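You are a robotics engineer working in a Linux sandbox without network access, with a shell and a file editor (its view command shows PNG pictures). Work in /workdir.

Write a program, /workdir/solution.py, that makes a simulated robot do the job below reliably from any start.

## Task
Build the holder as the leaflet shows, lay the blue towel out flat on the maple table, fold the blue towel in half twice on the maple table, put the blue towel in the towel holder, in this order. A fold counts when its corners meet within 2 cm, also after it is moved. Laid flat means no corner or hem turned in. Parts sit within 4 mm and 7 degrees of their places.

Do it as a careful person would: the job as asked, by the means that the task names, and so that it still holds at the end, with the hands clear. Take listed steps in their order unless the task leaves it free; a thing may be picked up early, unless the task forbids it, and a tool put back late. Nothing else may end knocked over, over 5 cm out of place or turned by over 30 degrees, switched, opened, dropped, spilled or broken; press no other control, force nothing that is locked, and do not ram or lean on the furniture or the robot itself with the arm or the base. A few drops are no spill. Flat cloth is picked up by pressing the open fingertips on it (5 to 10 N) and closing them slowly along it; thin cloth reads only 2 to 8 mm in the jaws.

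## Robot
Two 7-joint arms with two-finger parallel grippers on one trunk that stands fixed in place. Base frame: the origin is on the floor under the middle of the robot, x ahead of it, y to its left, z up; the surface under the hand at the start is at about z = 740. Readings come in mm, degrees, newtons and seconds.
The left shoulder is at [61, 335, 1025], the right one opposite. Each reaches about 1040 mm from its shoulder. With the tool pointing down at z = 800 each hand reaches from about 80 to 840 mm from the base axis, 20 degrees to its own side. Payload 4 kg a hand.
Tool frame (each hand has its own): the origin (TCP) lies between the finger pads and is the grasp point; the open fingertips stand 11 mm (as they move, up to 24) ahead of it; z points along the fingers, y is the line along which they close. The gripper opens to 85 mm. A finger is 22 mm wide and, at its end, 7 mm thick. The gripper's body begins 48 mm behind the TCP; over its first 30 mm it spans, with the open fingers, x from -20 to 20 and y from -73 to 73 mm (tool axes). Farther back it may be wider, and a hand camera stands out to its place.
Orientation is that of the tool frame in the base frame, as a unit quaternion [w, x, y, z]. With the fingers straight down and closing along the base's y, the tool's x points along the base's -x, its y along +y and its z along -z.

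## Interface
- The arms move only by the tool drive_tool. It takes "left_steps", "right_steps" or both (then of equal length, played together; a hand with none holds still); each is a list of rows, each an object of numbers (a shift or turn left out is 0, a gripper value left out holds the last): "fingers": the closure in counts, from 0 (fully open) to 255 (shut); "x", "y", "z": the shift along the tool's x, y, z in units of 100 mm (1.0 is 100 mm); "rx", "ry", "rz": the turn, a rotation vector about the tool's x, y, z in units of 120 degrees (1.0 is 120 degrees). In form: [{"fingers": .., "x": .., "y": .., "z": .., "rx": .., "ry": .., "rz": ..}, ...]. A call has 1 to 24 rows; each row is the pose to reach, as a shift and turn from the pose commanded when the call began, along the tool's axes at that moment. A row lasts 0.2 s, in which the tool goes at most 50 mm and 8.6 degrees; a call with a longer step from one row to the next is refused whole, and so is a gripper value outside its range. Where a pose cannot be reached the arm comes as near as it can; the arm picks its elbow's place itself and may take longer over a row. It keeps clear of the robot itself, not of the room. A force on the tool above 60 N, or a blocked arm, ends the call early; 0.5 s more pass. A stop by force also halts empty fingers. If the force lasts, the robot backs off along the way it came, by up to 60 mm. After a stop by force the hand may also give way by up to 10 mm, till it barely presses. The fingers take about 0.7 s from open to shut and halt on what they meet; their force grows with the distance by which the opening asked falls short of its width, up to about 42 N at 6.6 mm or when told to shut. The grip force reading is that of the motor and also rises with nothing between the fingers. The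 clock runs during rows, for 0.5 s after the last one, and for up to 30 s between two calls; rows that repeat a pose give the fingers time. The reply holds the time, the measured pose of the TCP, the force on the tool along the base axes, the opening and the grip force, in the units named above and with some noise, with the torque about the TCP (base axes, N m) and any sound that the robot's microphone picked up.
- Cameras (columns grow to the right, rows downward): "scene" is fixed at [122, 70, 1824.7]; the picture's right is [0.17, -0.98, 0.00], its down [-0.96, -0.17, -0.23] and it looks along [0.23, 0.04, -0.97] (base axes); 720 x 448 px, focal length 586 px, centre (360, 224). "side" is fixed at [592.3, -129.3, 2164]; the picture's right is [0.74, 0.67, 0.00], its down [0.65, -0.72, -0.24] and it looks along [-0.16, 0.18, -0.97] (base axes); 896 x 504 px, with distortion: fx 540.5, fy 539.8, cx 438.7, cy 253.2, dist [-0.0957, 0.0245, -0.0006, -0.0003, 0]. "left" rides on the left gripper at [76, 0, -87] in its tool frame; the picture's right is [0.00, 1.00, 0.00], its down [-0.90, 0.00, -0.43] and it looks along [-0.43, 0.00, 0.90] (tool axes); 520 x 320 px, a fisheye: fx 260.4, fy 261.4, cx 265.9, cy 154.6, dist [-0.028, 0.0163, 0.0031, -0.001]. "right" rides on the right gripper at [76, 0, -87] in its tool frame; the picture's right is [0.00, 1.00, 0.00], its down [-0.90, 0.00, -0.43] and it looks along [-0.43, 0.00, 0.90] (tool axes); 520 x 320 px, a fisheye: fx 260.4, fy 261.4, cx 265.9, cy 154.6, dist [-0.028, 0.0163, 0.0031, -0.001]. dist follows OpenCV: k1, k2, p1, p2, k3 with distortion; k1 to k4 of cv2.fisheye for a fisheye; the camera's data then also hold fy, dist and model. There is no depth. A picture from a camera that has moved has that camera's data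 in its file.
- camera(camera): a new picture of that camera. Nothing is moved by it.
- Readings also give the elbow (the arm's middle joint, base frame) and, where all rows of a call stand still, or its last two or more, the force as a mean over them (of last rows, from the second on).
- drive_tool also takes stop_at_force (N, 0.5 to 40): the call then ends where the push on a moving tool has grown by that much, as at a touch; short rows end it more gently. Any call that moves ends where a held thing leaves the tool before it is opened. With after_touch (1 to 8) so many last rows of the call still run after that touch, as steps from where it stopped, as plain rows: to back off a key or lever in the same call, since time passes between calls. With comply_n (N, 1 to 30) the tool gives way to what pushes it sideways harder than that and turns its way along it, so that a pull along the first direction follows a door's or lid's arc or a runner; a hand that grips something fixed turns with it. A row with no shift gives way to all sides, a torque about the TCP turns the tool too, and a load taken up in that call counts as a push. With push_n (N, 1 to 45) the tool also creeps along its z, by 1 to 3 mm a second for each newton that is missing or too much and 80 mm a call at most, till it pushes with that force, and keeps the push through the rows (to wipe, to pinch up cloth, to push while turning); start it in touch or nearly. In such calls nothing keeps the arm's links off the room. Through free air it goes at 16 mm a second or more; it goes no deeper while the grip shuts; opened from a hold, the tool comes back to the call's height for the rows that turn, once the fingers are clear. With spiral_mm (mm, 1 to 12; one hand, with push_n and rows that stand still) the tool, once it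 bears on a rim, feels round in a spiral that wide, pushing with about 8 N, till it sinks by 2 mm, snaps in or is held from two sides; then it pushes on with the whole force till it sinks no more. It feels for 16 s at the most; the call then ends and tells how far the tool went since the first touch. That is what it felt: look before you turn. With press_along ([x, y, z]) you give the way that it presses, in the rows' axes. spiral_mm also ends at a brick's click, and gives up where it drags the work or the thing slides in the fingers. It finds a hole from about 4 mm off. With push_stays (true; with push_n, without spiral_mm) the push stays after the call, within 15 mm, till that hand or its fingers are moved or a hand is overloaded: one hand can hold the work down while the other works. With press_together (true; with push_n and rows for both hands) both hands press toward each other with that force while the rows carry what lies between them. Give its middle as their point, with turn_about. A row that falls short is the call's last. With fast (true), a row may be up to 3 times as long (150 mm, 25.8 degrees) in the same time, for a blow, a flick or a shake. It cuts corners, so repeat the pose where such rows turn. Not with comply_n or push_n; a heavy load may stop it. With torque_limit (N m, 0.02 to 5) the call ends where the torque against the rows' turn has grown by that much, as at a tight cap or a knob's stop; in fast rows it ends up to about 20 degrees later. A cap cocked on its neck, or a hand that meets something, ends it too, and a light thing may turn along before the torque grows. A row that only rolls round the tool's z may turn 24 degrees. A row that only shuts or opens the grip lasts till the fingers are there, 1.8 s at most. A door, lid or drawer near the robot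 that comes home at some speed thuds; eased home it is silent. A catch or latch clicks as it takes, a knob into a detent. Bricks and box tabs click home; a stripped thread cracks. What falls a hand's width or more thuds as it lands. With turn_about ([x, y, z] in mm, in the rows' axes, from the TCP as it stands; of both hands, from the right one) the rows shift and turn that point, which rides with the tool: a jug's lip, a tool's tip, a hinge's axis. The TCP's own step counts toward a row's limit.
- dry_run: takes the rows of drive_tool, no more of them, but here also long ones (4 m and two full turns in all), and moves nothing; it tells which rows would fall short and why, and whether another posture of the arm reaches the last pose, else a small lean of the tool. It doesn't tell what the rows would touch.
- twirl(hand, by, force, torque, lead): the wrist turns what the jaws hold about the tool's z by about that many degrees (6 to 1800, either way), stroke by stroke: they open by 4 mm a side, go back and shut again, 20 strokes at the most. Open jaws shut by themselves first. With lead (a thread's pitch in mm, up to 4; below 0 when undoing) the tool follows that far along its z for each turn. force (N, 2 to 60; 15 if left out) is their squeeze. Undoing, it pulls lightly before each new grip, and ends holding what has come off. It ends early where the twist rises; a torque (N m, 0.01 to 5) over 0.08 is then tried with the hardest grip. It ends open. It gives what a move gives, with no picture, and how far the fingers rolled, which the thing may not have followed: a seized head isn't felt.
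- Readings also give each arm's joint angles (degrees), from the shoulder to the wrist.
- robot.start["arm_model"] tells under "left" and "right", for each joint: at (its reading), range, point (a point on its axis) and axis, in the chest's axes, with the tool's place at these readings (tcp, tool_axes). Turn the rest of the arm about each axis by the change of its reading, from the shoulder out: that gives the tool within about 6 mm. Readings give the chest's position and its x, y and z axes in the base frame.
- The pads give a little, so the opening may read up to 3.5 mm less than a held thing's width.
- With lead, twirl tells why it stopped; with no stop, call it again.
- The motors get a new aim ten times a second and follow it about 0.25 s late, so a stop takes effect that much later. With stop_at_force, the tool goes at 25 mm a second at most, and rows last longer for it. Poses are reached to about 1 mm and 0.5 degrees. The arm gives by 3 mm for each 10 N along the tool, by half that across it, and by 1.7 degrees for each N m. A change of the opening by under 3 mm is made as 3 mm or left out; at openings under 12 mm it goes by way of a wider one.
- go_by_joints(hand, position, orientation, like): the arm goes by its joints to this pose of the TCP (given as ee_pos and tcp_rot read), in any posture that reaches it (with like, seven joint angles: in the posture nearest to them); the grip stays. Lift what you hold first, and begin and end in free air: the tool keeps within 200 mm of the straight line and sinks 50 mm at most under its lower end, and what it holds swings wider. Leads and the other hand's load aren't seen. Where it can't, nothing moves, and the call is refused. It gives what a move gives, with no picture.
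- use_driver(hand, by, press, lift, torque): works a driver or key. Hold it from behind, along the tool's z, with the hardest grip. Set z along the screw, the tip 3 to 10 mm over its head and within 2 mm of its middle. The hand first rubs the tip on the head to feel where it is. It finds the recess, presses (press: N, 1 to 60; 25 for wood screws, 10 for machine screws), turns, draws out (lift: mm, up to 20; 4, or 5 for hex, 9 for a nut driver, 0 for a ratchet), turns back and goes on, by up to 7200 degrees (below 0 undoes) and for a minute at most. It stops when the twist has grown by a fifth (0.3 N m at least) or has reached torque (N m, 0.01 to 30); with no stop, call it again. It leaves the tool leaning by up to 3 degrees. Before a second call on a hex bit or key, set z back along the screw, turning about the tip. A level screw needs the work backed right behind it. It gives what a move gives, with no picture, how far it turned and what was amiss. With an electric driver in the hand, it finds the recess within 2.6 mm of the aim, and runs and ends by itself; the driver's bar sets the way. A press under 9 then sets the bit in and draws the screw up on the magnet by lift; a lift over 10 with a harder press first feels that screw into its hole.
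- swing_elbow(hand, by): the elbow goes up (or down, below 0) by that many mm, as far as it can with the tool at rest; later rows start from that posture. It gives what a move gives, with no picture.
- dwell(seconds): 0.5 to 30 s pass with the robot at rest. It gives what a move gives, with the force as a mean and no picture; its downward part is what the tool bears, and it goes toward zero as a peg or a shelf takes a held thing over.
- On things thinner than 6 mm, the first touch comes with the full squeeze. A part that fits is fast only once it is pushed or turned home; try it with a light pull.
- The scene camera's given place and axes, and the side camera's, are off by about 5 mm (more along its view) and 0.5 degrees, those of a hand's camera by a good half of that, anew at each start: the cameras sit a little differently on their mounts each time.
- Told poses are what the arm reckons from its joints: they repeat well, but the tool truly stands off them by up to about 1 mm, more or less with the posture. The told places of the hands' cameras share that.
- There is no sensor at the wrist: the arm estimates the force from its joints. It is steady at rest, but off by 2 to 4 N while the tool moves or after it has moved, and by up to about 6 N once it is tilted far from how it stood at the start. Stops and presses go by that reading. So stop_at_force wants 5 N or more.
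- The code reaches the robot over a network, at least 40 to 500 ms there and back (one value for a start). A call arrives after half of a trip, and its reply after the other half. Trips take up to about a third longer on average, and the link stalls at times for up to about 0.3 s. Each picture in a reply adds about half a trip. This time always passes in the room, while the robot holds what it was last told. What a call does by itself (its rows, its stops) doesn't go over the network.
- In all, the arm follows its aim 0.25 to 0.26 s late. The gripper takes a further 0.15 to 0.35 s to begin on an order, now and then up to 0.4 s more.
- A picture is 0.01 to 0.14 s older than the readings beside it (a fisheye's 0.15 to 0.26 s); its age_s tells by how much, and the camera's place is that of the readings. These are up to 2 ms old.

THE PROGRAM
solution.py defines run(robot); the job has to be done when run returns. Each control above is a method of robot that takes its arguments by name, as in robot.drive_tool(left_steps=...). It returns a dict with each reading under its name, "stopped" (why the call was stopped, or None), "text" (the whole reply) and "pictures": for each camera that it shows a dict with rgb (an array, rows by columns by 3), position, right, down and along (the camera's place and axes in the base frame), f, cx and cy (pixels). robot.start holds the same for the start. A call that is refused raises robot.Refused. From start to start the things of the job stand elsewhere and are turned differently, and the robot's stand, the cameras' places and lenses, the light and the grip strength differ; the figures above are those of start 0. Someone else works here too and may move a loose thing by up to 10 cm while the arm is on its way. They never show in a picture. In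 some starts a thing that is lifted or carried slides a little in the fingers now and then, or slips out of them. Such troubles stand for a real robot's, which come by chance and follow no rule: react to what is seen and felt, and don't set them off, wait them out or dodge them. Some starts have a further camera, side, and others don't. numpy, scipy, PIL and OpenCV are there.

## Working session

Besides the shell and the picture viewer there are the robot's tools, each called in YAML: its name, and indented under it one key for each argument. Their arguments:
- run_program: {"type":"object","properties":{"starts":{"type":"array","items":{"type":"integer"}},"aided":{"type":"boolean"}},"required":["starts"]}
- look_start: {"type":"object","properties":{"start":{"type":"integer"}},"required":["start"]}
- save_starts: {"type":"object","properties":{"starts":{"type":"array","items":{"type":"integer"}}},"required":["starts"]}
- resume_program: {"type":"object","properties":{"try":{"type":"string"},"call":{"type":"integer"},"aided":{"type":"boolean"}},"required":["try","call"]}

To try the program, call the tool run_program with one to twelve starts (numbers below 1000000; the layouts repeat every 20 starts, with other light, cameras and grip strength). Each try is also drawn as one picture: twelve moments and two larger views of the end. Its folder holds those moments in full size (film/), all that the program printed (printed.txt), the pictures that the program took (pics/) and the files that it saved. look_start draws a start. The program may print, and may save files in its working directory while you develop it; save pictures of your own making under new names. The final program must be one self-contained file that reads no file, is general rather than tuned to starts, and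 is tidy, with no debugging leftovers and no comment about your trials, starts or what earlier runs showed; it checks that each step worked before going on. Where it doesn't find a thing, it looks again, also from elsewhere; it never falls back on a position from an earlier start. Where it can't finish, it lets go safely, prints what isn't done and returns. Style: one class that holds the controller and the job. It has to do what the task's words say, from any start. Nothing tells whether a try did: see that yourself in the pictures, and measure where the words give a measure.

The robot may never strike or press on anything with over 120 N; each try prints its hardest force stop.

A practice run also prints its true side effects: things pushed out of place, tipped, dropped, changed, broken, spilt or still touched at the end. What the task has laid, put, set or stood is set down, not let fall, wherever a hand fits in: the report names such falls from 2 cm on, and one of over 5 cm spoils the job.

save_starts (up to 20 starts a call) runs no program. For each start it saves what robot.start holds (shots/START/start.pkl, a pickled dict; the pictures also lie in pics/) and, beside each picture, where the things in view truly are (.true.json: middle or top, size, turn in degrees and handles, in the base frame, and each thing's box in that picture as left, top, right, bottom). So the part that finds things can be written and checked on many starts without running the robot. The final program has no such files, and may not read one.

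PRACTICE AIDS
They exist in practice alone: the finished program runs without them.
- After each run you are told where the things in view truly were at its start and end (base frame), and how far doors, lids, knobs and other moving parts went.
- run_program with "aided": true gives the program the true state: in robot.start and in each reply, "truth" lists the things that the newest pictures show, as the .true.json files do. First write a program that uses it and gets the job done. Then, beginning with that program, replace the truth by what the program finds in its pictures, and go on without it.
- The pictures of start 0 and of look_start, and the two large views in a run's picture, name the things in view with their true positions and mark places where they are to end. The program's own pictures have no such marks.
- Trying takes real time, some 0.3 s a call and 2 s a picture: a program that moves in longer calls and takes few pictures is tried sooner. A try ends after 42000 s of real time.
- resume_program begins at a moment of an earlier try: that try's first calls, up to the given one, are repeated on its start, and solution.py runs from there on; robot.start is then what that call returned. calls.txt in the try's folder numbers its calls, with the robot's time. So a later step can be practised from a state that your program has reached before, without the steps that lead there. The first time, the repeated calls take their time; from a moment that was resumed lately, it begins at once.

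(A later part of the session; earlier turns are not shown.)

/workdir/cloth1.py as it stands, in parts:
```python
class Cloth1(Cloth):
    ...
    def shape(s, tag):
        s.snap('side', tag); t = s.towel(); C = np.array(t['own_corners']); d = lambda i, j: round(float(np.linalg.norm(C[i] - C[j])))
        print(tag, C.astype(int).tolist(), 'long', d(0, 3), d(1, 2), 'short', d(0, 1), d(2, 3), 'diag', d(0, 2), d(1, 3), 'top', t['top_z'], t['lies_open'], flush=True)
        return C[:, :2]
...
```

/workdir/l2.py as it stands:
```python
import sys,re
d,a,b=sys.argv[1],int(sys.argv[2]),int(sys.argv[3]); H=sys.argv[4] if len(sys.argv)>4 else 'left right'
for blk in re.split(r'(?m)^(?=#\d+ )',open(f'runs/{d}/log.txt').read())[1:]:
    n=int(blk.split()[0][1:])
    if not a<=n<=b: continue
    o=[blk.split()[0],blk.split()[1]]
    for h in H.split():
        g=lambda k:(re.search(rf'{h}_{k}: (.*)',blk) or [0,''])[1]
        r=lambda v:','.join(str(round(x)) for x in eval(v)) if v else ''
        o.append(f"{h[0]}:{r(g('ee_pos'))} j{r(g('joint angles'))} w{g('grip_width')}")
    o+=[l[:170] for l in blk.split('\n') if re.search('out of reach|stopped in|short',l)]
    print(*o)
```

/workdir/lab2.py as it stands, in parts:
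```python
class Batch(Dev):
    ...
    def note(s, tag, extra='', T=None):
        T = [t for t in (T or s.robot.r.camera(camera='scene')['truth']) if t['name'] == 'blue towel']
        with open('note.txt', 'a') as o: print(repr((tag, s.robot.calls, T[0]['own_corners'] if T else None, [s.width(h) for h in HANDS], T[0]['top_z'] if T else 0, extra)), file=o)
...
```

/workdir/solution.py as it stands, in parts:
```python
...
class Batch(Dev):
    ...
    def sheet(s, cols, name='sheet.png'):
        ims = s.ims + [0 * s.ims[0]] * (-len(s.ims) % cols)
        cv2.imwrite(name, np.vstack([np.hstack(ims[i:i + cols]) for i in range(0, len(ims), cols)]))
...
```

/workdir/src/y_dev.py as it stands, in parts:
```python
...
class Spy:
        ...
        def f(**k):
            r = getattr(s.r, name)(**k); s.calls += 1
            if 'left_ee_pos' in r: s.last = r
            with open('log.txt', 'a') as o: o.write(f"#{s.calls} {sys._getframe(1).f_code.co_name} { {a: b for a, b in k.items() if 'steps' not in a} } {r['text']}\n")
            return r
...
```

run_program:
  starts: [300,301,302,303,304,305,306,307,308,309,310,311]
  aided: true

```text
start 300: the program crashed; ended at 480 s after 199 calls; force stops 0; side effects: none; picture: runs/080_start300/film.png
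truly, at the start (base frame, mm): towel holder middle [388.0, -211.0, 749.0], turned -78.0 degrees; side slat middle [363.0, 501.0, 782.0], turned -94.0 degrees; side slat middle [360.0, 461.0, 782.0], turned -94.0 degrees; cross slat middle [357.0, 422.0, 786.0], turned -94.0 degrees; blue towel middle [382.0, 136.0, 761.0], its own corners [[458.0, 46.0, 741.0], [402.0, 133.0, 741.0], [352.0, 297.0, 741.0], [470.0, 141.0, 741.0]], 27% lying open; maple table top [585.0, 120.0, 740.0], turned -90.0 degrees; towel holder top [370.0, -214.0, 759.0], turned -78.0 degrees; slat board middle [360.0, 461.0, 754.0], turned -94.0 degrees; towel holder leaflet middle [696.0, 138.0, 873.0], turned -88.0 degrees
truly, at the end (base frame, mm): towel holder middle [388.0, -211.0, 749.0], turned -78.0 degrees; side slat middle [363.0, 501.0, 782.0], turned -94.0 degrees; side slat middle [360.0, 461.0, 782.0], turned -94.0 degrees; cross slat middle [357.0, 422.0, 786.0], turned -94.0 degrees; blue towel middle [409.0, 142.0, 742.0], its own corners [[549.0, 232.0, 741.0], [288.0, 220.0, 741.0], [280.0, 235.0, 762.0], [550.0, 233.0, 743.0]], 51% lying open; maple table top [585.0, 120.0, 740.0], turned -90.0 degrees; towel holder top [370.0, -214.0, 759.0], turned -78.0 degrees; towel holder leaflet middle [696.0, 138.0, 873.0], turned -88.0 degrees; faucet base middle [905.0, 120.0, 798.0], turned -90.0 degrees; slat board middle [360.0, 461.0, 754.0], turned -94.0 degrees
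Traceback (most recent call last):
  File "solution.py", line 1464, in run
    if k == 0: raise SystemError
               ^^^^^^^^^^^^^^^^^
SystemError

start 301: the program ran to its end; ended at 504 s after 236 calls; force stops 0; side effects: none; picture: runs/080_start301/film.png
truly, at the start (base frame, mm): towel holder middle [401.0, -213.0, 749.0], turned -108.0 degrees; side slat middle [402.0, 501.0, 782.0], turned -97.0 degrees; side slat middle [397.0, 461.0, 782.0], turned -97.0 degrees; cross slat middle [392.0, 422.0, 786.0], turned -97.0 degrees; blue towel middle [382.0, 136.0, 761.0], its own corners [[458.0, 46.0, 741.0], [402.0, 133.0, 741.0], [352.0, 297.0, 741.0], [470.0, 141.0, 741.0]], 27% lying open; maple table top [585.0, 120.0, 740.0], turned -90.0 degrees; towel holder top [384.0, -208.0, 759.0], turned -108.0 degrees; slat board middle [397.0, 461.0, 754.0], turned -97.0 degrees; towel holder leaflet middle [716.0, 137.0, 873.0], turned -93.0 degrees
truly, at the end (base frame, mm): towel holder middle [401.0, -213.0, 749.0], turned -108.0 degrees; side slat middle [402.0, 501.0, 782.0], turned -97.0 degrees; side slat middle [397.0, 461.0, 782.0], turned -97.0 degrees; cross slat middle [392.0, 422.0, 786.0], turned -97.0 degrees; blue towel middle [394.0, 34.0, 751.0], its own corners [[520.0, -19.0, 743.0], [298.0, 71.0, 754.0], [303.0, 127.0, 751.0], [501.0, 40.0, 741.0]], 33% lying open; maple table top [585.0, 120.0, 740.0], turned -90.0 degrees; towel holder top [384.0, -208.0, 759.0], turned -108.0 degrees; towel holder leaflet middle [716.0, 137.0, 873.0], turned -93.0 degrees; faucet base middle [905.0, 120.0, 798.0], turned -90.0 degrees

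start 302: the program ran to its end; ended at 486 s after 224 calls; force stops 0; side effects: none; picture: runs/080_start302/film.png
truly, at the start (base frame, mm): towel holder middle [371.0, -204.0, 749.0], turned -99.0 degrees; side slat middle [383.0, 508.0, 782.0], turned -76.0 degrees; side slat middle [392.0, 469.0, 782.0], turned -76.0 degrees; cross slat middle [402.0, 430.0, 786.0], turned -76.0 degrees; blue towel middle [382.0, 136.0, 761.0], its own corners [[458.0, 46.0, 741.0], [402.0, 133.0, 741.0], [352.0, 297.0, 741.0], [470.0, 141.0, 741.0]], 27% lying open; maple table top [585.0, 120.0, 740.0], turned -90.0 degrees; towel holder top [353.0, -201.0, 759.0], turned -99.0 degrees; slat board middle [392.0, 469.0, 754.0], turned -76.0 degrees; towel holder leaflet middle [717.0, 127.0, 873.0], turned -93.0 degrees; filter base middle [894.0, 546.0, 772.0], turned -94.0 degrees
truly, at the end (base frame, mm): towel holder middle [371.0, -204.0, 749.0], turned -99.0 degrees; side slat middle [383.0, 508.0, 782.0], turned -76.0 degrees; side slat middle [392.0, 469.0, 782.0], turned -76.0 degrees; cross slat middle [402.0, 430.0, 786.0], turned -76.0 degrees; blue towel middle [417.0, 126.0, 742.0], its own corners [[545.0, 237.0, 741.0], [275.0, 202.0, 745.0], [267.0, 201.0, 749.0], [540.0, 229.0, 743.0]], 51% lying open; maple table top [585.0, 120.0, 740.0], turned -90.0 degrees; towel holder top [353.0, -201.0, 759.0], turned -99.0 degrees; towel holder leaflet middle [717.0, 127.0, 873.0], turned -93.0 degrees; faucet base middle [905.0, 120.0, 798.0], turned -90.0 degrees

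start 303: the program ran to its end; ended at 471 s after 203 calls; force stops 0; side effects: none; picture: runs/080_start303/film.png
truly, at the start (base frame, mm): towel holder middle [382.0, -221.0, 749.0], turned -105.0 degrees; side slat middle [395.0, 502.0, 782.0], turned -90.0 degrees; side slat middle [395.0, 462.0, 782.0], turned -90.0 degrees; cross slat middle [396.0, 422.0, 786.0], turned -90.0 degrees; blue towel middle [382.0, 136.0, 761.0], its own corners [[458.0, 46.0, 741.0], [402.0, 133.0, 741.0], [352.0, 297.0, 741.0], [470.0, 141.0, 741.0]], 27% lying open; maple table top [585.0, 120.0, 740.0], turned -90.0 degrees; towel holder top [364.0, -216.0, 759.0], turned -105.0 degrees; slat board middle [395.0, 462.0, 754.0], turned -90.0 degrees; towel holder leaflet middle [701.0, 96.0, 873.0], turned -98.0 degrees
truly, at the end (base frame, mm): towel holder middle [382.0, -221.0, 749.0], turned -105.0 degrees; side slat middle [395.0, 502.0, 782.0], turned -90.0 degrees; side slat middle [395.0, 462.0, 782.0], turned -90.0 degrees; cross slat middle [396.0, 422.0, 786.0], turned -90.0 degrees; blue towel middle [406.0, 132.0, 742.0], its own corners [[544.0, 231.0, 741.0], [273.0, 221.0, 742.0], [267.0, 210.0, 754.0], [537.0, 227.0, 743.0]], 49% lying open; maple table top [585.0, 120.0, 740.0], turned -90.0 degrees; towel holder top [364.0, -216.0, 759.0], turned -105.0 degrees; towel holder leaflet middle [701.0, 96.0, 873.0], turned -98.0 degrees; faucet base middle [905.0, 120.0, 798.0], turned -90.0 degrees

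start 304: the program ran to its end; ended at 476 s after 198 calls; force stops 0; side effects: none; picture: runs/080_start304/film.png
truly, at the start (base frame, mm): towel holder middle [399.0, -226.0, 749.0], turned -64.0 degrees; side slat middle [366.0, 507.0, 782.0], turned -88.0 degrees; side slat middle [367.0, 467.0, 782.0], turned -88.0 degrees; cross slat middle [369.0, 427.0, 786.0], turned -88.0 degrees; blue towel middle [382.0, 136.0, 761.0], its own corners [[458.0, 46.0, 741.0], [402.0, 133.0, 741.0], [352.0, 297.0, 741.0], [470.0, 141.0, 741.0]], 27% lying open; maple table top [585.0, 120.0, 740.0], turned -90.0 degrees; towel holder top [383.0, -234.0, 759.0], turned -64.0 degrees; slat board middle [367.0, 467.0, 754.0], turned -88.0 degrees; towel holder leaflet middle [693.0, 120.0, 873.0], turned -90.0 degrees
truly, at the end (base frame, mm): towel holder middle [399.0, -226.0, 749.0], turned -64.0 degrees; side slat middle [366.0, 507.0, 782.0], turned -88.0 degrees; side slat middle [367.0, 467.0, 782.0], turned -88.0 degrees; cross slat middle [369.0, 427.0, 786.0], turned -88.0 degrees; blue towel middle [409.0, 150.0, 743.0], its own corners [[550.0, 241.0, 741.0], [275.0, 240.0, 743.0], [271.0, 242.0, 746.0], [546.0, 238.0, 743.0]], 50% lying open; maple table top [585.0, 120.0, 740.0], turned -90.0 degrees; towel holder top [383.0, -234.0, 759.0], turned -64.0 degrees; towel holder leaflet middle [693.0, 120.0, 873.0], turned -90.0 degrees; faucet base middle [906.0, 134.0, 798.0], turned -91.0 degrees

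start 305: the program ran to its end; ended at 431 s after 196 calls; force stops 0; side effects: none; picture: runs/080_start305/film.png
truly, at the start (base frame, mm): towel holder middle [375.0, -223.0, 749.0], turned -77.0 degrees; side slat middle [370.0, 501.0, 782.0], turned -94.0 degrees; side slat middle [367.0, 461.0, 782.0], turned -94.0 degrees; cross slat middle [365.0, 421.0, 786.0], turned -94.0 degrees; blue towel middle [382.0, 136.0, 761.0], its own corners [[458.0, 46.0, 741.0], [402.0, 133.0, 741.0], [352.0, 297.0, 741.0], [470.0, 141.0, 741.0]], 27% lying open; maple table top [585.0, 120.0, 740.0], turned -90.0 degrees; towel holder top [358.0, -227.0, 759.0], turned -77.0 degrees; slat board middle [367.0, 461.0, 754.0], turned -94.0 degrees; towel holder leaflet middle [703.0, 141.0, 873.0], turned -93.0 degrees
truly, at the end (base frame, mm): towel holder middle [375.0, -223.0, 749.0], turned -77.0 degrees; side slat middle [370.0, 501.0, 782.0], turned -94.0 degrees; side slat middle [367.0, 461.0, 782.0], turned -94.0 degrees; cross slat middle [365.0, 421.0, 786.0], turned -94.0 degrees; blue towel middle [369.0, 83.0, 759.0], its own corners [[414.0, 21.0, 751.0], [381.0, 93.0, 741.0], [348.0, 105.0, 741.0], [371.0, 159.0, 741.0]], 15% lying open; maple table top [585.0, 120.0, 740.0], turned -90.0 degrees; towel holder top [358.0, -227.0, 759.0], turned -77.0 degrees; towel holder leaflet middle [703.0, 141.0, 873.0], turned -93.0 degrees; slat board middle [367.0, 461.0, 754.0], turned -94.0 degrees

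start 306: the program ran to its end; ended at 473 s after 208 calls; force stops 0; side effects: none; picture: runs/080_start306/film.png
truly, at the start (base frame, mm): towel holder middle [388.0, -199.0, 749.0], turned -70.0 degrees; side slat middle [391.0, 501.0, 782.0], turned -91.0 degrees; side slat middle [390.0, 461.0, 782.0], turned -91.0 degrees; cross slat middle [390.0, 421.0, 786.0], turned -91.0 degrees; blue towel middle [382.0, 136.0, 761.0], its own corners [[458.0, 46.0, 741.0], [402.0, 133.0, 741.0], [352.0, 297.0, 741.0], [470.0, 141.0, 741.0]], 27% lying open; maple table top [585.0, 120.0, 740.0], turned -90.0 degrees; towel holder top [371.0, -205.0, 759.0], turned -70.0 degrees; slat board middle [390.0, 461.0, 754.0], turned -91.0 degrees; towel holder leaflet middle [695.0, 98.0, 873.0], turned -93.0 degrees
truly, at the end (base frame, mm): towel holder middle [388.0, -199.0, 749.0], turned -70.0 degrees; side slat middle [391.0, 501.0, 782.0], turned -91.0 degrees; side slat middle [390.0, 461.0, 782.0], turned -91.0 degrees; cross slat middle [390.0, 421.0, 786.0], turned -91.0 degrees; blue towel middle [407.0, 166.0, 743.0], its own corners [[546.0, 257.0, 741.0], [276.0, 258.0, 743.0], [274.0, 262.0, 746.0], [534.0, 257.0, 743.0]], 48% lying open; maple table top [585.0, 120.0, 740.0], turned -90.0 degrees; towel holder top [371.0, -205.0, 759.0], turned -70.0 degrees; slat board middle [390.0, 461.0, 754.0], turned -91.0 degrees; towel holder leaflet middle [695.0, 98.0, 873.0], turned -93.0 degrees

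start 307: the program ran to its end; ended at 462 s after 201 calls; force stops 0; side effects: none; picture: runs/080_start307/film.png
truly, at the start (base frame, mm): towel holder middle [353.0, -201.0, 749.0], turned -89.0 degrees; side slat middle [380.0, 505.0, 782.0], turned -90.0 degrees; side slat middle [380.0, 465.0, 782.0], turned -90.0 degrees; cross slat middle [380.0, 425.0, 786.0], turned -90.0 degrees; blue towel middle [382.0, 136.0, 761.0], its own corners [[458.0, 46.0, 741.0], [402.0, 133.0, 741.0], [352.0, 297.0, 741.0], [470.0, 141.0, 741.0]], 27% lying open; maple table top [585.0, 120.0, 740.0], turned -90.0 degrees; towel holder top [335.0, -201.0, 759.0], turned -89.0 degrees; slat board middle [380.0, 465.0, 754.0], turned -90.0 degrees; towel holder leaflet middle [684.0, 145.0, 873.0], turned -81.0 degrees
truly, at the end (base frame, mm): towel holder middle [353.0, -201.0, 749.0], turned -89.0 degrees; side slat middle [380.0, 505.0, 782.0], turned -90.0 degrees; side slat middle [380.0, 465.0, 782.0], turned -90.0 degrees; cross slat middle [380.0, 425.0, 786.0], turned -90.0 degrees; blue towel middle [413.0, 128.0, 742.0], its own corners [[552.0, 218.0, 741.0], [281.0, 220.0, 743.0], [282.0, 225.0, 752.0], [550.0, 216.0, 743.0]], 50% lying open; maple table top [585.0, 120.0, 740.0], turned -90.0 degrees; towel holder top [335.0, -201.0, 759.0], turned -89.0 degrees; towel holder leaflet middle [684.0, 145.0, 873.0], turned -81.0 degrees; faucet base middle [905.0, 105.0, 798.0], turned -91.0 degrees; slat board middle [380.0, 465.0, 754.0], turned -90.0 degrees

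start 308: the program ran to its end; ended at 504 s after 232 calls; force stops 2, the hardest at 63 N; side effects: none; picture: runs/080_start308/film.png
truly, at the start (base frame, mm): towel holder middle [383.0, -256.0, 749.0], turned -101.0 degrees; side slat middle [380.0, 455.0, 782.0], turned -90.0 degrees; side slat middle [380.0, 415.0, 782.0], turned -90.0 degrees; cross slat middle [380.0, 375.0, 786.0], turned -90.0 degrees; blue towel middle [382.0, 86.0, 761.0], its own corners [[458.0, -4.0, 741.0], [402.0, 83.0, 741.0], [352.0, 247.0, 741.0], [470.0, 91.0, 741.0]], 27% lying open; maple table top [585.0, 70.0, 740.0], turned -90.0 degrees; towel holder top [366.0, -253.0, 759.0], turned -101.0 degrees; slat board middle [380.0, 415.0, 754.0], turned -90.0 degrees; towel holder leaflet middle [722.0, 42.0, 873.0], turned -93.0 degrees
truly, at the end (base frame, mm): towel holder middle [383.0, -256.0, 749.0], turned -101.0 degrees; side slat middle [380.0, 455.0, 782.0], turned -90.0 degrees; side slat middle [380.0, 415.0, 782.0], turned -90.0 degrees; cross slat middle [380.0, 375.0, 786.0], turned -90.0 degrees; blue towel middle [392.0, 118.0, 741.0], its own corners [[528.0, -80.0, 741.0], [260.0, -77.0, 741.0], [261.0, 314.0, 747.0], [529.0, 311.0, 741.0]], 100% lying open; maple table top [585.0, 70.0, 740.0], turned -90.0 degrees; towel holder top [366.0, -253.0, 759.0], turned -101.0 degrees; slat board middle [380.0, 415.0, 754.0], turned -90.0 degrees; towel holder leaflet middle [722.0, 42.0, 873.0], turned -93.0 degrees; filter base middle [866.0, 498.0, 772.0], turned -78.0 degrees; faucet base middle [905.0, 70.0, 798.0], turned -90.0 degrees

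start 309: the program ran to its end; ended at 503 s after 223 calls; force stops 0; side effects: none; picture: runs/080_start309/film.png
truly, at the start (base frame, mm): towel holder middle [400.0, -207.0, 749.0], turned -84.0 degrees; side slat middle [372.0, 500.0, 782.0], turned -91.0 degrees; side slat middle [371.0, 460.0, 782.0], turned -91.0 degrees; cross slat middle [370.0, 420.0, 786.0], turned -91.0 degrees; blue towel middle [382.0, 136.0, 761.0], its own corners [[458.0, 46.0, 741.0], [402.0, 133.0, 741.0], [352.0, 297.0, 741.0], [470.0, 141.0, 741.0]], 27% lying open; maple table top [585.0, 120.0, 740.0], turned -90.0 degrees; towel holder top [383.0, -209.0, 759.0], turned -84.0 degrees; slat board middle [371.0, 460.0, 754.0], turned -91.0 degrees; towel holder leaflet middle [711.0, 125.0, 873.0], turned -85.0 degrees
truly, at the end (base frame, mm): towel holder middle [400.0, -207.0, 749.0], turned -84.0 degrees; side slat middle [372.0, 500.0, 782.0], turned -91.0 degrees; side slat middle [371.0, 460.0, 782.0], turned -91.0 degrees; cross slat middle [370.0, 420.0, 786.0], turned -91.0 degrees; blue towel middle [414.0, 124.0, 744.0], its own corners [[556.0, 209.0, 741.0], [281.0, 211.0, 741.0], [290.0, 197.0, 751.0], [559.0, 163.0, 743.0]], 50% lying open; maple table top [585.0, 120.0, 740.0], turned -90.0 degrees; towel holder top [383.0, -209.0, 759.0], turned -84.0 degrees; towel holder leaflet middle [711.0, 125.0, 873.0], turned -85.0 degrees; faucet base middle [905.0, 120.0, 798.0], turned -90.0 degrees

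start 310: the program ran to its end; ended at 518 s after 207 calls; force stops 0; side effects: none; picture: runs/080_start310/film.png
truly, at the start (base frame, mm): towel holder middle [401.0, -219.0, 749.0], turned -89.0 degrees; side slat middle [363.0, 509.0, 782.0], turned -81.0 degrees; side slat middle [369.0, 470.0, 782.0], turned -81.0 degrees; cross slat middle [375.0, 430.0, 786.0], turned -81.0 degrees; blue towel middle [382.0, 136.0, 761.0], its own corners [[458.0, 46.0, 741.0], [402.0, 133.0, 741.0], [352.0, 297.0, 741.0], [470.0, 141.0, 741.0]], 27% lying open; maple table top [585.0, 120.0, 740.0], turned -90.0 degrees; towel holder top [383.0, -219.0, 759.0], turned -89.0 degrees; slat board middle [369.0, 470.0, 754.0], turned -81.0 degrees; towel holder leaflet middle [690.0, 129.0, 873.0], turned -98.0 degrees
truly, at the end (base frame, mm): towel holder middle [401.0, -219.0, 749.0], turned -89.0 degrees; side slat middle [363.0, 509.0, 782.0], turned -81.0 degrees; side slat middle [369.0, 470.0, 782.0], turned -81.0 degrees; cross slat middle [375.0, 430.0, 786.0], turned -81.0 degrees; blue towel middle [411.0, 109.0, 743.0], its own corners [[572.0, 198.0, 741.0], [297.0, 230.0, 741.0], [252.0, 167.0, 745.0], [525.0, 197.0, 743.0]], 54% lying open; maple table top [585.0, 120.0, 740.0], turned -90.0 degrees; towel holder top [383.0, -219.0, 759.0], turned -89.0 degrees; towel holder leaflet middle [690.0, 129.0, 873.0], turned -98.0 degrees; faucet base middle [905.0, 120.0, 798.0], turned -90.0 degrees

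start 311: the program ran to its end; ended at 467 s after 193 calls; force stops 0; side effects: none; picture: runs/080_start311/film.png
truly, at the start (base frame, mm): towel holder middle [361.0, -219.0, 749.0], turned -86.0 degrees; side slat middle [405.0, 509.0, 782.0], turned -90.0 degrees; side slat middle [405.0, 469.0, 782.0], turned -90.0 degrees; cross slat middle [405.0, 430.0, 786.0], turned -90.0 degrees; blue towel middle [382.0, 136.0, 761.0], its own corners [[458.0, 46.0, 741.0], [402.0, 133.0, 741.0], [352.0, 297.0, 741.0], [470.0, 141.0, 741.0]], 27% lying open; maple table top [585.0, 120.0, 740.0], turned -90.0 degrees; towel holder top [343.0, -220.0, 759.0], turned -86.0 degrees; slat board middle [405.0, 469.0, 754.0], turned -90.0 degrees; towel holder leaflet middle [697.0, 119.0, 873.0], turned -98.0 degrees
truly, at the end (base frame, mm): towel holder middle [361.0, -219.0, 749.0], turned -86.0 degrees; side slat middle [405.0, 510.0, 782.0], turned -90.0 degrees; side slat middle [405.0, 470.0, 782.0], turned -90.0 degrees; cross slat middle [405.0, 430.0, 786.0], turned -90.0 degrees; blue towel middle [413.0, 110.0, 743.0], its own corners [[553.0, 197.0, 741.0], [291.0, 207.0, 742.0], [286.0, 208.0, 750.0], [545.0, 198.0, 743.0]], 50% lying open; maple table top [585.0, 120.0, 740.0], turned -90.0 degrees; towel holder top [343.0, -220.0, 759.0], turned -86.0 degrees; slat board middle [405.0, 470.0, 754.0], turned -90.0 degrees; towel holder leaflet middle [697.0, 119.0, 873.0], turned -98.0 degrees; spout collar middle [505.0, -85.0, 437.0], turned -90.0 degrees; housing board middle [605.0, -10.0, 433.0], turned -90.0 degrees
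```

```bash
cd /workdir; cat > t29.py <<'E'
import glob,numpy as np,sys
rows=[]; f=lambda v:','.join(str(int(round(x))) for x in v)
for d in sorted(glob.glob(f'runs/{sys.argv[1]}_start*/note.txt')):
    N=[eval(l) for l in open(d)]; seq=[]
    for i,n in enumerate(N):
        if n[2] is None: continue
        c=np.array(n[2])
        if n[0]=='fresh': fr=n[5]
        if n[0]=='half': h=c; name=n[5][0]; r=''
        g=lambda c:(lambda m:f'o{m[2]:.0f},{m[3]:.0f} i{m[1]:.0f},{m[0]:.0f} loss {m[2]-m[3]-m[1]+m[0]:.0f}')(c[:,0]-h[:,0])
        if n[0]=='right': r='| R: '+g(c)
        if n[0]=='closed': rows.append(f"{name} {d[14:17]} f{fr} off {f((h[3]-h[0])[:2])}/{f((h[2]-h[1])[:2])} => {g(c)} w{n[3]} {r}"); seq.append(name)
        if n[0] in('atO','at1'): seq.append(n[0][2])
        if n[0]=='atR': seq.append(f'R({f((c[3]-c[0])[:2])}/{f((c[2]-c[1])[:2])})')
        if n[0]=='repinched': seq.append(f'w{n[3][0]}/{n[3][1]}')
    print(d[14:17],*seq)
print(*sorted(rows),sep='\n')
E
python t29.py 080
```

```text
300 O O O O O 1 R(1,2/-9,16)
301 O O 1 B R(-1,1/19,17) R(1,0/19,14) w2.4/2.9 R(-8,-22/-4,2) w2.4/1.5 O O
302 O 1 C R(-10,2/-3,11) w2.9/2.9 F R(-19,4/-3,7) R(-6,-11/-9,-2) R(-5,-10/-8,-2) R(-6,-9/-8,-2)
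303 O O 1 D R(-2,-1/3,-2) R(-5,-3/-2,-7) R(-4,-2/0,-5) R(-3,-2/-1,-5)
304 O O 1 E R(-11,0/2,3) R(-9,-2/1,2) H R(-12,-3/7,6) w2.9/2.9
305 O O 1 F A D O
306 O O 1 G R(-19,7/3,5) w2.9/2.9 B R(-11,-1/-4,3) w2.5/2.5 E
307 O O 1 H R(-1,-2/1,5) R(-1,-2/0,4) C R(-2,-2/1,4)
308 O O 1 A R(-1,1/19,11) w2.8/2.4 R(7,-23/8,1) w2.4/2.4 R(4,-20/6,0) O O
309 O O 1 B R(-1,-1/2,0) R(-1,-1/-1,-4) R(-1,-2/1,-3) w4.0/2.4 R(2,-11/6,0) w2.9/2.9 R(10,-35/10,-11) w3.5/2.9
310 O 1 C R(-19,6/-5,6) R(-13,3/-5,5) R(-9,1/-6,4) w2.0/2.7 F R(-16,0/-5,0) w2.0/1.5
311 O O 1 D R(-19,5/-1,3) R(-19,6/-1,2) w2.8/2.4 G
A 305 f0 off -1,-2/2,1 => o19,-15 i19,-15 loss 0 w[4.7, 3.6] 
A 308 f2 off -1,1/-1,0 => o40,-15 i20,-16 loss 19 w[6.0, 4.4] 
B 301 f2 off 1,3/0,1 => o38,-20 i19,-18 loss 21 w[4.8, 2.9] 
B 306 f1 off -5,-1/-7,3 => o20,-36 i18,-30 loss 8 w[7.6, 6.8] 
B 309 f2 off -2,2/0,-1 => o17,-16 i16,-17 loss 0 w[7.3, 2.4] 
C 302 f2 off -6,2/-8,7 => o29,-24 i23,-19 loss 11 w[4.3, 5.0] | R: o1,1 i2,1 loss -1
C 307 f0 off -1,-2/0,4 => o19,-15 i18,-13 loss 3 w[4.7, 3.6] | R: o0,2 i0,2 loss 0
C 310 f2 off -2,2/-6,6 => o19,-39 i18,-20 loss 20 w[4.8, 3.6] | R: o1,0 i1,1 loss 1
D 303 f2 off 0,1/2,1 => o19,-18 i18,-16 loss 3 w[4.8, 4.8] | R: o3,0 i1,1 loss 3
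D 305 f0 off 0,-2/2,1 => o33,-16 i21,-16 loss 12 w[4.7, 8.3] | R: o0,-1 i0,0 loss 1
D 311 f2 off -1,1/-1,4 => o24,-33 i21,-14 loss 22 w[3.2, 3.6] | R: o3,-1 i3,0 loss 1
E 304 f2 off -2,1/1,3 => o21,-26 i20,-18 loss 9 w[6.7, 4.8] | R: o2,0 i2,1 loss 1
E 306 f1 off -7,0/-9,1 => o20,-18 i13,-10 loss 15 w[2.9, 3.6] | R: o3,3 i3,4 loss 1
F 302 f1 off -4,2/-5,8 => o34,-38 i33,-21 loss 18 w[4.3, 3.6] | R: o6,1 i6,1 loss 0
F 305 f2 off 0,0/0,2 => o20,-18 i18,-18 loss 2 w[4.7, 3.6] | R: o4,-1 i3,-1 loss 1
F 310 f1 off -6,-9/-7,-3 => o21,-33 i19,-24 loss 11 w[4.4, 2.4] | R: o5,-2 i5,-1 loss 1
G 306 f2 off 3,0/2,6 => o22,-17 i20,6 loss 25 w[2.5, 4.4] | R: o0,2 i1,2 loss -1
G 311 f1 off -4,-1/-3,3 => o22,-18 i22,-17 loss 1 w[2.4, 3.6] | R: o2,3 i2,3 loss 0
H 304 f0 off -8,-2/1,2 => o33,-40 i24,-21 loss 28 w[4.8, 4.3] 
H 307 f2 off -2,0/0,6 => o38,-35 i36,-36 loss 1 w[5.0, 3.2] 
```

```bash
cd /workdir; for d in runs/079_start300 runs/080_start3*; do echo $d $(stat -c %y $d/solution.py | cut -c12-19) $(stat -c %y $d/V.txt 2>/dev/null| cut -c12-19) $(stat -c %y $d/film.png | cut -c12-19) $(grep -o '([0-9]*)' $d/say.txt 2>/dev/null | tail -1); done; grep -h BEGIN runs/080_start307/say.txt; python - <<'E'
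import cv2,glob,numpy as np
ims=[]
for d in sorted(glob.glob('/workdir/runs/080_start*/sheet.png')):
    a=cv2.imread(d)
    for i in range(a.shape[1]//260):
        t=a[:190,i*260:(i+1)*260]
        if t.max()>0: t=t.copy(); cv2.putText(t,d[-13:-10],(215,14),0,0.5,(0,0,255),1); ims.append(t)
ims+=[0*ims[0]]*(-len(ims)%7)
cv2.imwrite('/workdir/v/s80.png',np.vstack([np.hstack(ims[i:i+7]) for i in range(0,len(ims),7)]))
E
```

```text
runs/079_start300 10:00:04 00:00:00
runs/080_start300 10:01:44 10:01:46 00:00:00 (2141)
runs/080_start301 10:01:09 10:01:10 00:00:00 (2312)
runs/080_start302 10:01:08 10:01:10 00:00:00 (2192)
runs/080_start303 10:01:43 10:01:45 00:00:00 (2072)
runs/080_start304 10:01:06 10:01:07 00:00:00 (1982)
runs/080_start305 10:01:44 10:01:46 00:00:00 (1990)
runs/080_start306 10:01:07 10:01:09 00:00:00 (2016)
runs/080_start307 10:01:08 10:01:09 00:00:00 (2095)
runs/080_start308 10:01:44 10:01:46 00:00:00 (2086)
runs/080_start309 10:01:43 10:01:45 00:00:00 (2012)
runs/080_start310 10:01:10 10:01:11 00:00:00 (2015)
runs/080_start311 10:01:44 10:01:46 00:00:00 (1874)
BEGIN O #28 t55(103) 
BEGIN O #59 t142(695) 
BEGIN 1 #84 t195(911) 
BEGIN R #120 t296(1352) 
BEGIN R #139 t336(1530) 
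BEGIN R #182 t431(1980) 
```

View /workdir/v/s80.png

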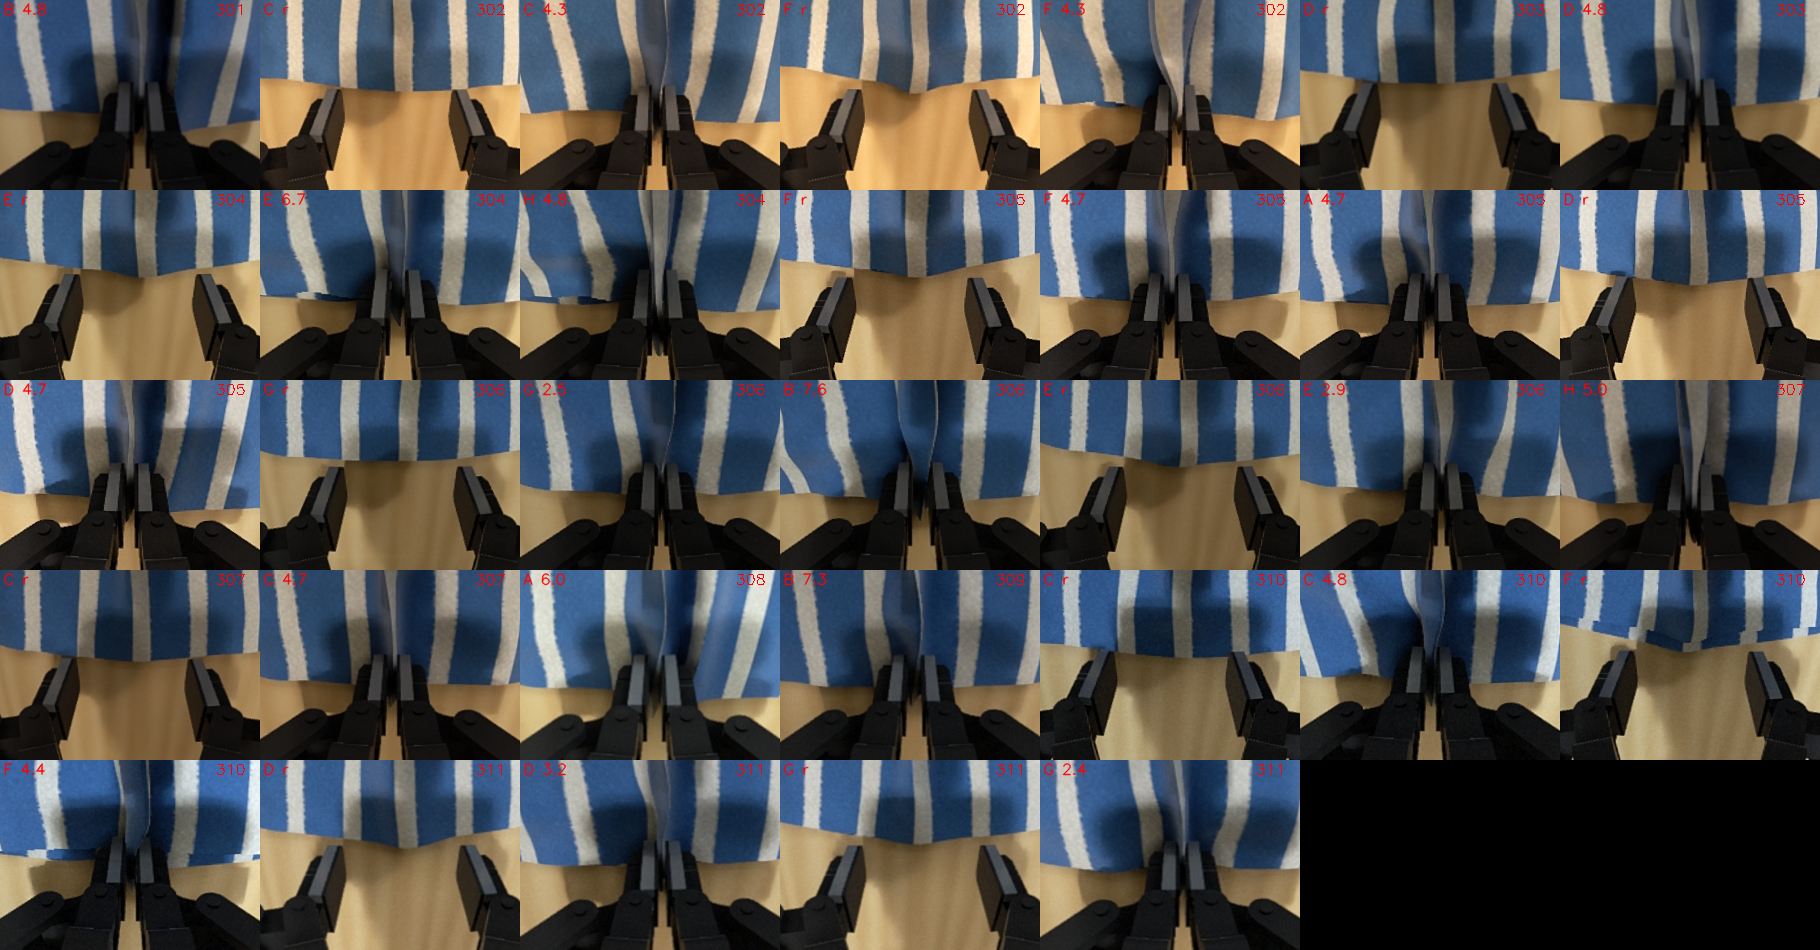

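```bash
cd /workdir; ls runs | awk -F_ '{print $1}' | uniq -c | tail -32 | tr '\n' ' '; echo; for d in $(ls -d runs/06[5-9]* runs/07[0-5]* | awk -F_ '!s[$1]++'); do echo $d $(grep -o '#[0-9]* t[0-9]*([0-9]*)' $d/say.txt 2>/dev/null | sed -n '1p;$p'); done; grep -h SLIPPED runs/080_start30[2379]/say.txt | cut -c1-150; python l2.py 080_start303 138 152 | cut -c1-200; cat lab.py | head -30 | cut -c1-220
```

```text
      1 049       1 050       1 051      12 052       1 053       1 054       1 055       1 056       1 057      12 058       1 059       1 060       1 061       1 062       1 063       1 064       1 065       1 066       1 067       1 068       1 069       1 070       1 071      12 072      12 073       1 074       1 075      12 076      12 077      12 078      12 079      12 080 
runs/065_start153 #6 t408(9) #32 t477(309)
runs/066_start153 #35 t483(375) #35 t483(375)
runs/067_start153 #20 t450(249) #20 t450(249)
runs/068_start153 #4 t65(15) #59 t186(514)
runs/069_start153 #6 t461(22) #61 t581(540)
runs/070_start153 #6 t368(15) #46 t473(660)
runs/071_start153 #6 t368(14) #52 t484(565)
runs/072_start200 #28 t49(84) #153 t340(1207)
runs/073_start220 #28 t53(117) #241 t530(2369)
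runs/074_start229
runs/075_start229
SLIPPED #152 t360(1705)  l: [517.1  32.9 739. ] F[1.3, 0.6, 5.2] w49.7 r: [316.5  36.7 739.2] F[0.7, 1.1, 4.8] w48.2
SLIPPED #171 t399(1862)  l: [536.   41.7 739.1] F[0.7, 0.3, 4.8] w49.3 r: [295.7  30.  739.6] F[0.4, 0.7, 4.3] w48.2
SLIPPED #190 t439(1991)  l: [541.4  41.1 739.4] F[0.1, 0.6, 5.9] w49.3 r: [298.3  26.9 739.4] F[-1.7, 0.4, 6.3] w48.2
SLIPPED #210 t479(2192)  l: [544.5  43.3 739.5] F[-0.3, 0.1, 5.2] w49.0 r: [302.4  20.  739.6] F[-1.0, -0.1, 5.5] w48.2
SLIPPED #138 t338(1588)  l: [534.9  38.1 739.3] F[-1.4, 1.5, 5.5] w48.8 r: [290.   34.7 739.6] F[-0.2, 2.5, 5.3] w48.4
SLIPPED #157 t381(1756)  l: [534.   36.1 739.7] F[-0.3, 1.0, 4.5] w48.0 r: [320.   29.9 738.6] F[-1.7, 2.3, 3.7] w49.3
SLIPPED #176 t423(1906)  l: [535.3  37.4 739.4] F[-1.5, 0.7, 5.0] w48.8 r: [288.   29.9 739.4] F[-1.5, 0.9, 4.4] w48.4
SLIPPED #195 t464(2072)  l: [534.9  37.7 739.3] F[-0.2, 0.5, 5.1] w48.8 r: [290.   30.  739.4] F[-1.8, 2.5, 5.1] w48.4
SLIPPED #129 t319(1471)  l: [531.8  26.2 739.4] F[0.3, -0.2, 5.3] w48.2 r: [291.2  28.6 739.3] F[-0.9, 1.4, 4.9] w47.9
SLIPPED #148 t359(1640)  l: [531.1  24.  739.5] F[-0.3, -0.3, 5.2] w49.0 r: [288.6  29.4 739.3] F[0.4, 0.2, 4.9] w49.0
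SLIPPED #191 t455(2095)  l: [534.8  25.3 739.4] F[0.4, 0.7, 5.3] w49.0 r: [290.6  31.4 739.3] F[0.4, -0.4, 4.0] w47.9
SLIPPED #131 t305(1400)  l: [538.9  36.8 739.6] F[0.2, 0.5, 5.2] w48.4 r: [293.3  30.5 738.9] F[0.5, 1.2, 4.7] w48.4
SLIPPED #148 t342(1534)  l: [534.9  59.  779.9] F[-1.0, -1.2, -0.3] w0.9 r: [290.4  51.9 780.1] F[0.9, 0.5, 0.4] w2.0
#138 play l:535,38,763 j33,51,3,82,-3,47,-31 w48.8 r:290,34,764 j46,42,-16,110,20,31,105 w48.4
#139 play l:535,38,764 j34,51,3,82,-3,48,-31 w63.1 r:290,34,764 j46,42,-16,110,20,31,105 w48.4
#140 play l:534,36,821 j33,46,3,80,-3,54,-30 w63.1 r:290,34,764 j46,42,-16,110,20,31,105 w48.4
#141 play l:534,36,821 j33,46,3,80,-3,54,-30 w63.1 r:290,34,764 j46,42,-16,110,20,31,105 w62.0
#142 play l:534,36,821 j33,46,3,80,-3,54,-30 w63.1 r:290,32,822 j44,36,-20,106,18,42,107 w62.0
#143 play l:536,38,923 j33,39,3,73,-2,68,-30 w63.1 r:290,34,923 j40,26,-25,100,13,57,111 w62.0
#144 play l:535,185,924 j18,32,3,87,-2,62,-16 w63.1 r:290,-114,923 j22,12,-24,120,6,49,131 w62.0
#145 play l:456,266,1078 j12,10,4,89,-1,78,-8 w85.1 r:290,-114,923 j22,12,-24,120,6,49,131 w62.0
#146 play l:456,266,1078 j12,10,4,89,-1,78,-8 w85.1 r:328,45,1071 j61,16,0,84,10,75,-63 w85.1
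#149 play l:531,36,926 j32,39,0,73,-1,68,-34 w48.4 r:320,28,924 j30,30,-36,97,20,60,110 w48.0
#150 play l:532,37,810 j32,47,0,81,-1,52,-33 w48.4 r:319,29,810 j34,40,-30,105,28,42,103 w48.0
#151 play l:531,36,764 j32,51,0,82,-1,46,-33 w48.4 r:319,29,763 j36,45,-26,107,32,36,100 w48.4
#152 play l:532,37,764 j32,51,1,82,-1,46,-33 w49.3 r:319,30,762 j36,45,-26,107,32,35,100 w48.8
class Lab(Dev):
    ims = []
    def snap(s, hand, tag, box=(130, 390, 120, 320)):
        c = s.robot.r.camera(camera=hand)['pictures'][hand]['rgb'][box[2]:box[3], box[0]:box[1]]
        im = cv2.resize(np.ascontiguousarray(c[..., ::-1]), None, fx=1.25, fy=1.25, interpolation=cv2.INTER_CUBIC)
        cv2.putText(im, tag, (3, 14), 0, 0.5, (0, 0, 255), 1, cv2.LINE_AA); s.ims.append(im)
    def sheet(s, cols, name='sheet.png'):
        ims = s.ims + [0 * s.ims[0]] * (-len(s.ims) % cols)
        cv2.imwrite(name, np.vstack([np.hstack(ims[i:i + cols]) for i in range(0, len(ims), cols)]))
    def aimj(s, hand, edge, out, gap, width, roll=0, yaw=None, pitch=None):
        """gap: how far the outer finger's inner face stands outside the edge"""
        xy = edge + (gap - width / 2) * out
        yaw = wrap(bearing(out) + 90, s.easy_yaw(hand, xy), 180) if yaw is None else yaw
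        aim = s.footing(hand, xy, yaw)
        if pitch is not None: aim[4] = pitch; aim[2] = TABLE + 11 * abs(np.sin(np.radians(pitch)))
        aim[5] = -roll * out @ heading(aim[3] + 90)
        return aim
    def truetowel(s):
        """towel of the last look"""
        return s.see_towel()
    def geom(s, towel, toward, end, spots, splay):
        corners = np.roll(towel.corners, int(abs(unit(towel.corners[1] - towel.corners[0]) @ toward) < 0.7), 0)
        right, left = sorted(((corners[0] + corners[1]) / 2, (corners[2] + corners[3]) / 2), key=sum)
        length = (corners[1] - corners[0] + corners[2] - corners[3]) / 2
        line = unit(unit(left - right) + heading(wrap(bearing(length) + 90, bearing(left - right), 180)))
        aims, ends = {}, {}
        for hand, inset in spots.items():
            offset = HANDS[hand] * (np.linalg.norm(left - right) / 2 - inset)
            xy = (left + right) / 2 + offset * line
            yaw = wrap(bearing(-HANDS[hand] * line), s.easy_yaw(hand, xy)); z = TABLE + 11 * np.sin(np.radians(splay))
```

```bash
cd /workdir; for r in 053 054 055 056 057 059 060 061 062 063 064 065 066 067 068 069 070 071; do d=$(ls -d runs/${r}_*|head -1); echo "== $d: $(awk '/^def run/{f=1} f' $d/solution.py | tail -n +2 | tr -s ' ' | tr '\n' ';' | cut -c1-420)"; done
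```

```text
== runs/053_start128:  J = Lab(Spy(robot)); J.load(MOUNT); hand = 'right'; J.use(hand); def C(): return np.array([t for t in robot.camera(camera='scene')['truth'] if t['name'] == 'blue towel'][0]['own_corners'])[:2, :2]; for force, step, pitch in ((7, 5, 0), (7, 1, 0), (2, 5, 0), (2, 1, 0), (20, 5, 0), (20, 1, 0), (40, 3, 0), (7, 5, 20), (20, 5, 20), (7, 15, 0)):; c = C(); xy = c.max(0) + [16, 16]; aim = pose([*xy, TABLE + 11 * np.sin(np.
== runs/054_start128:  J = Lab(Spy(robot)); J.load(MOUNT); hand = 'right'; J.use(hand); def C(): return np.array([t for t in robot.camera(camera='scene')['truth'] if t['name'] == 'blue towel'][0]['own_corners'])[:, :2]; def L(c): return np.array([np.linalg.norm(c[0] - c[3]), np.linalg.norm(c[1] - c[2])]).round(); for width, force, inset, y, pitch in ((84, 7, 16, 120, 0), (84, 7, 16, 135, 0), (84, 20, 30, 120, 0), (84, 3, 16, 110, 0), (66,
== runs/055_start128:  J = Lab(Spy(robot)); J.load(MOUNT); t = J.see_towel(); J.shots = HANDS; J.fold(t, np.array([0, 1.]), np.array([t.middle[0], np.mean(J.lane) + 85]), {'left': 28, 'right': 0}, 3, {'left': 15, 'right': 18}, 82); for h in HANDS: J.snap(h, 'end', (60, 460, 12, 320)); J.ims[-1] = cv2.resize(J.ims[-1], (325, 250)); t = J.see_towel(); J.say('FOLDED', []); J.shots = ['right']; J.relay(t, np.array([0, 1.]), 34, 5); t = J.see_
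== runs/056_start128:  J = Lab(Spy(robot)); J.load(MOUNT); t = J.see_towel(); J.shots = ['right']; J.relay(t, np.array([0, 1.]), np.array([440, 130.]), np.array([1., 0]), TABLE); t = J.see_towel(); J.relay(t, np.array([1., 0]), np.array([400, 160.]), np.array([0, 1.]), TABLE, 70, 12); t = J.see_towel(); J.sheet(6); print(re.sub(r' F\[.*?\]| #\d+ t\d+\(\d+\)| l: .*?w[\d.]+', '', open('say.txt').read()));import re;
== runs/057_start128:  J = Lab(Spy(robot)); J.load(MOUNT); t = J.see_towel(); J.shots = ['right']; J.relay(t, np.array([0, 1.]), np.array([430, 130.]), np.array([1., 0]), TABLE, 82, 28); t = J.see_towel(); J.relay(t, np.array([1., 0]), np.array([400, 150.]), np.array([0, 1.]), TABLE, 82, 38); t = J.see_towel(); J.sheet(6); print(re.sub(r' F\[.*?\]| #\d+ t\d+\(\d+\)| l: .*?w[\d.]+', '', open('say.txt').read()));import re;
== runs/059_start153:  J = Lab(Spy(robot)); J.load(MOUNT); c = J.C(); y0 = c[:, 1].mean(); for width, force, x, dy, rows, stages in ((82, 7, 358, -8, 8, (0,)), (82, 7, 358, -8, 2, (70, 55, 40, 25, 12, 0)), (82, 7, 370, -8, 8, (0,)), (82, 7, 370, 3, 8, (0,)), (82, 3, 370, -8, 8, (0,)),; (82, 12, 370, -8, 8, (0,)), (82, 7, 370, -8, 20, (0,)), (82, 7, 382, -8, 8, (0,))):; aims = {'left': pose([458, y0 + dy, TABLE + 11 * np.sin(np.radians(28)
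== runs/060_start153:  J = Lab(Spy(robot)); J.load(MOUNT); c = J.C(); y0 = c[:, 1].mean(); show('start', c); x, dy, force = variant([(358, -8, 7), (372, -8, 7), (358, 0, 7)]); width = 82; aims = {'left': pose([458, y0 + dy, TABLE + 11 * np.sin(np.radians(28))], -180, 28), 'right': pose([x, y0 + dy, TABLE], 0, 0)}; J.touch(aims, width); J.press(HANDS, force); J.close(HANDS, width, 0, force); show('closed', J.C()); J.snap('right', f'closed 
== runs/061_start153:  J = Lab(Spy(robot)); J.load(MOUNT); c = J.C(); y0 = c[:, 1].mean(); show('start', c); x, dy, force = variant([(358, -8, 7), (372, -8, 7), (358, 0, 7)]); width = 82; aims = {'left': pose([458, y0 + dy, TABLE + 11 * np.sin(np.radians(28))], -180, 28), 'right': pose([x, y0 + dy, TABLE], 0, 0)}; J.touch(aims, width); J.press(HANDS, force); J.close(HANDS, width, 0, force); show('closed', J.C()); J.snap('right', f'closed 
== runs/062_start153:  J = Lab(Spy(robot)); J.load(MOUNT); t = J.see_towel(); show('start', J.C()); box = (110, 410, 60, 290); J.cn = lambda *a: None; orig = J.shift; state = {'n': 0}; def grip(hands, width):; show('low', J.C()); J.snap('right', f'low {J.width("right")}', box); Lab.grip(J, hands, width); J.snap('right', 'opened', box); raise StopIteration; J.grip = grip; try: J.fold(t, np.array([0, 1]), np.array([t.middle[0], np.mean(J.la
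== runs/063_start153:  J = Lab(Spy(robot)); J.load(MOUNT); for dy in (-8, 0, -4, 4, 8, -12, 12, -8, 0):; a = J.C(); down(J, strip_aims(J, a, dy, 24), 82); J.press(HANDS, 7); J.close(HANDS, 82, 0, 7); b = J.C(); w = J.width('right'); J.shift(HANDS, [0, 0, 4], hold=1); J.snap('right', f'{dy} {J.width("right")}', (190, 330, 120, 260)); J.ims[-1] = cv2.resize(J.ims[-1], None, fx=1.7, fy=1.7, interpolation=cv2.INTER_CUBIC); J.shift(HANDS, [0, 
== runs/064_start153:  J = Lab(Spy(robot)); J.load(MOUNT); t = J.see_towel(); show('start', J.C()); onefold(J, t); t = J.see_towel(); print('calls', J.robot.calls, t.stray, t.sides); crease = max((t.corners + np.roll(t.corners, -1, 0)) / 2, key=lambda m: m[1]); u = unit(crease - t.middle); yaw = bearing(u) - 270; W = 50; a, n = scoop_pose(crease + 12 * u, u, yaw, 48, W); J.travel({'left': a + pose([0, 0, 30], 0)}, widths={'left': W}); J.g
== runs/065_start153:  J = Lab(Spy(robot)); J.load(MOUNT); t = J.see_towel(); show('start', J.C()); try:; uturn(J); t = J.see_towel(); print('calls', J.robot.calls, t.stray, t.sides); scoop(J, t); finally: J.sheet(4);
== runs/066_start153:  J = Lab(Spy(robot)); J.load(MOUNT); J.lane = (17, 495); show('start', J.C()); try:; pull(J, -30); facefold(J); t = J.see_towel(); print('calls', J.robot.calls, t.stray, t.sides); finally: J.sheet(4);
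== runs/067_start153:  J = Lab(Spy(robot)); J.load(MOUNT); J.lane = (17, 495); show('start', J.C()); try:; endfold(J); t = J.see_towel(); print('calls', J.robot.calls, t.stray, t.sides); finally: J.sheet(4);
== runs/068_start153:  J = Lab(Spy(robot)); J.load(MOUNT); rel(J, 'start'); try:; for k in (dict(bite=27), dict(bite=15, shake=25), dict(bite=15, shake=25)):; t = J.see_towel(); print(k, round(t.stray), t.sides.round()); rehang(J, t, **k); finally: J.sheet(4);
== runs/069_start153:  J = Lab(Spy(robot)); J.load(MOUNT); rel(J, 'start'); try:; for k in (dict(bite=27), dict(bite=15, shake=25), dict(bite=15, shake=25)):; t = J.see_towel(); print(k, round(t.stray), t.sides.round()); rehang(J, t, **k); finally: J.sheet(4);
== runs/070_start153:  W, insets, s1, s2 = variant([(60, (22, 28), 0, 0), (82, (22, 28), 0, 0), (48, (22, 28), 0, 0)]); J = Lab(Spy(robot)); J.load(MOUNT); t = J.see_towel(); show('start', J.C()); J.cn = lambda tag: (show(tag, J.C()), J.snap('right', f'{tag} {J.width("left")} {J.width("right")}', BOX)); try:; J.fold(t, np.array([0, 1]), np.array([400, np.mean(J.lane) + 70]), PINCH, s1, (13.5, 13.5), (0, 0), 1.0); t = J.see_towel(); show('
== runs/071_start153:  W, G, insets = variant([(58, 32, (22, 30)), (48, 30, (22, 30)), (58, 32, (22, 30))]); J = Lab(Spy(robot)); J.load(MOUNT); t = J.see_towel(); show('start', J.C()); J.cn = lambda tag: (show(tag, J.C()), J.snap('right', f'{tag} {J.width("left")} {J.width("right")}', BOX)); J.GATHER = G; try:; J.fold(t, np.array([0, 1]), np.array([400, np.mean(J.lane) + 70]), W, 0, (13.5, 13.5), (0, 0), 1.0); t = J.see_towel(); show('ha
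```

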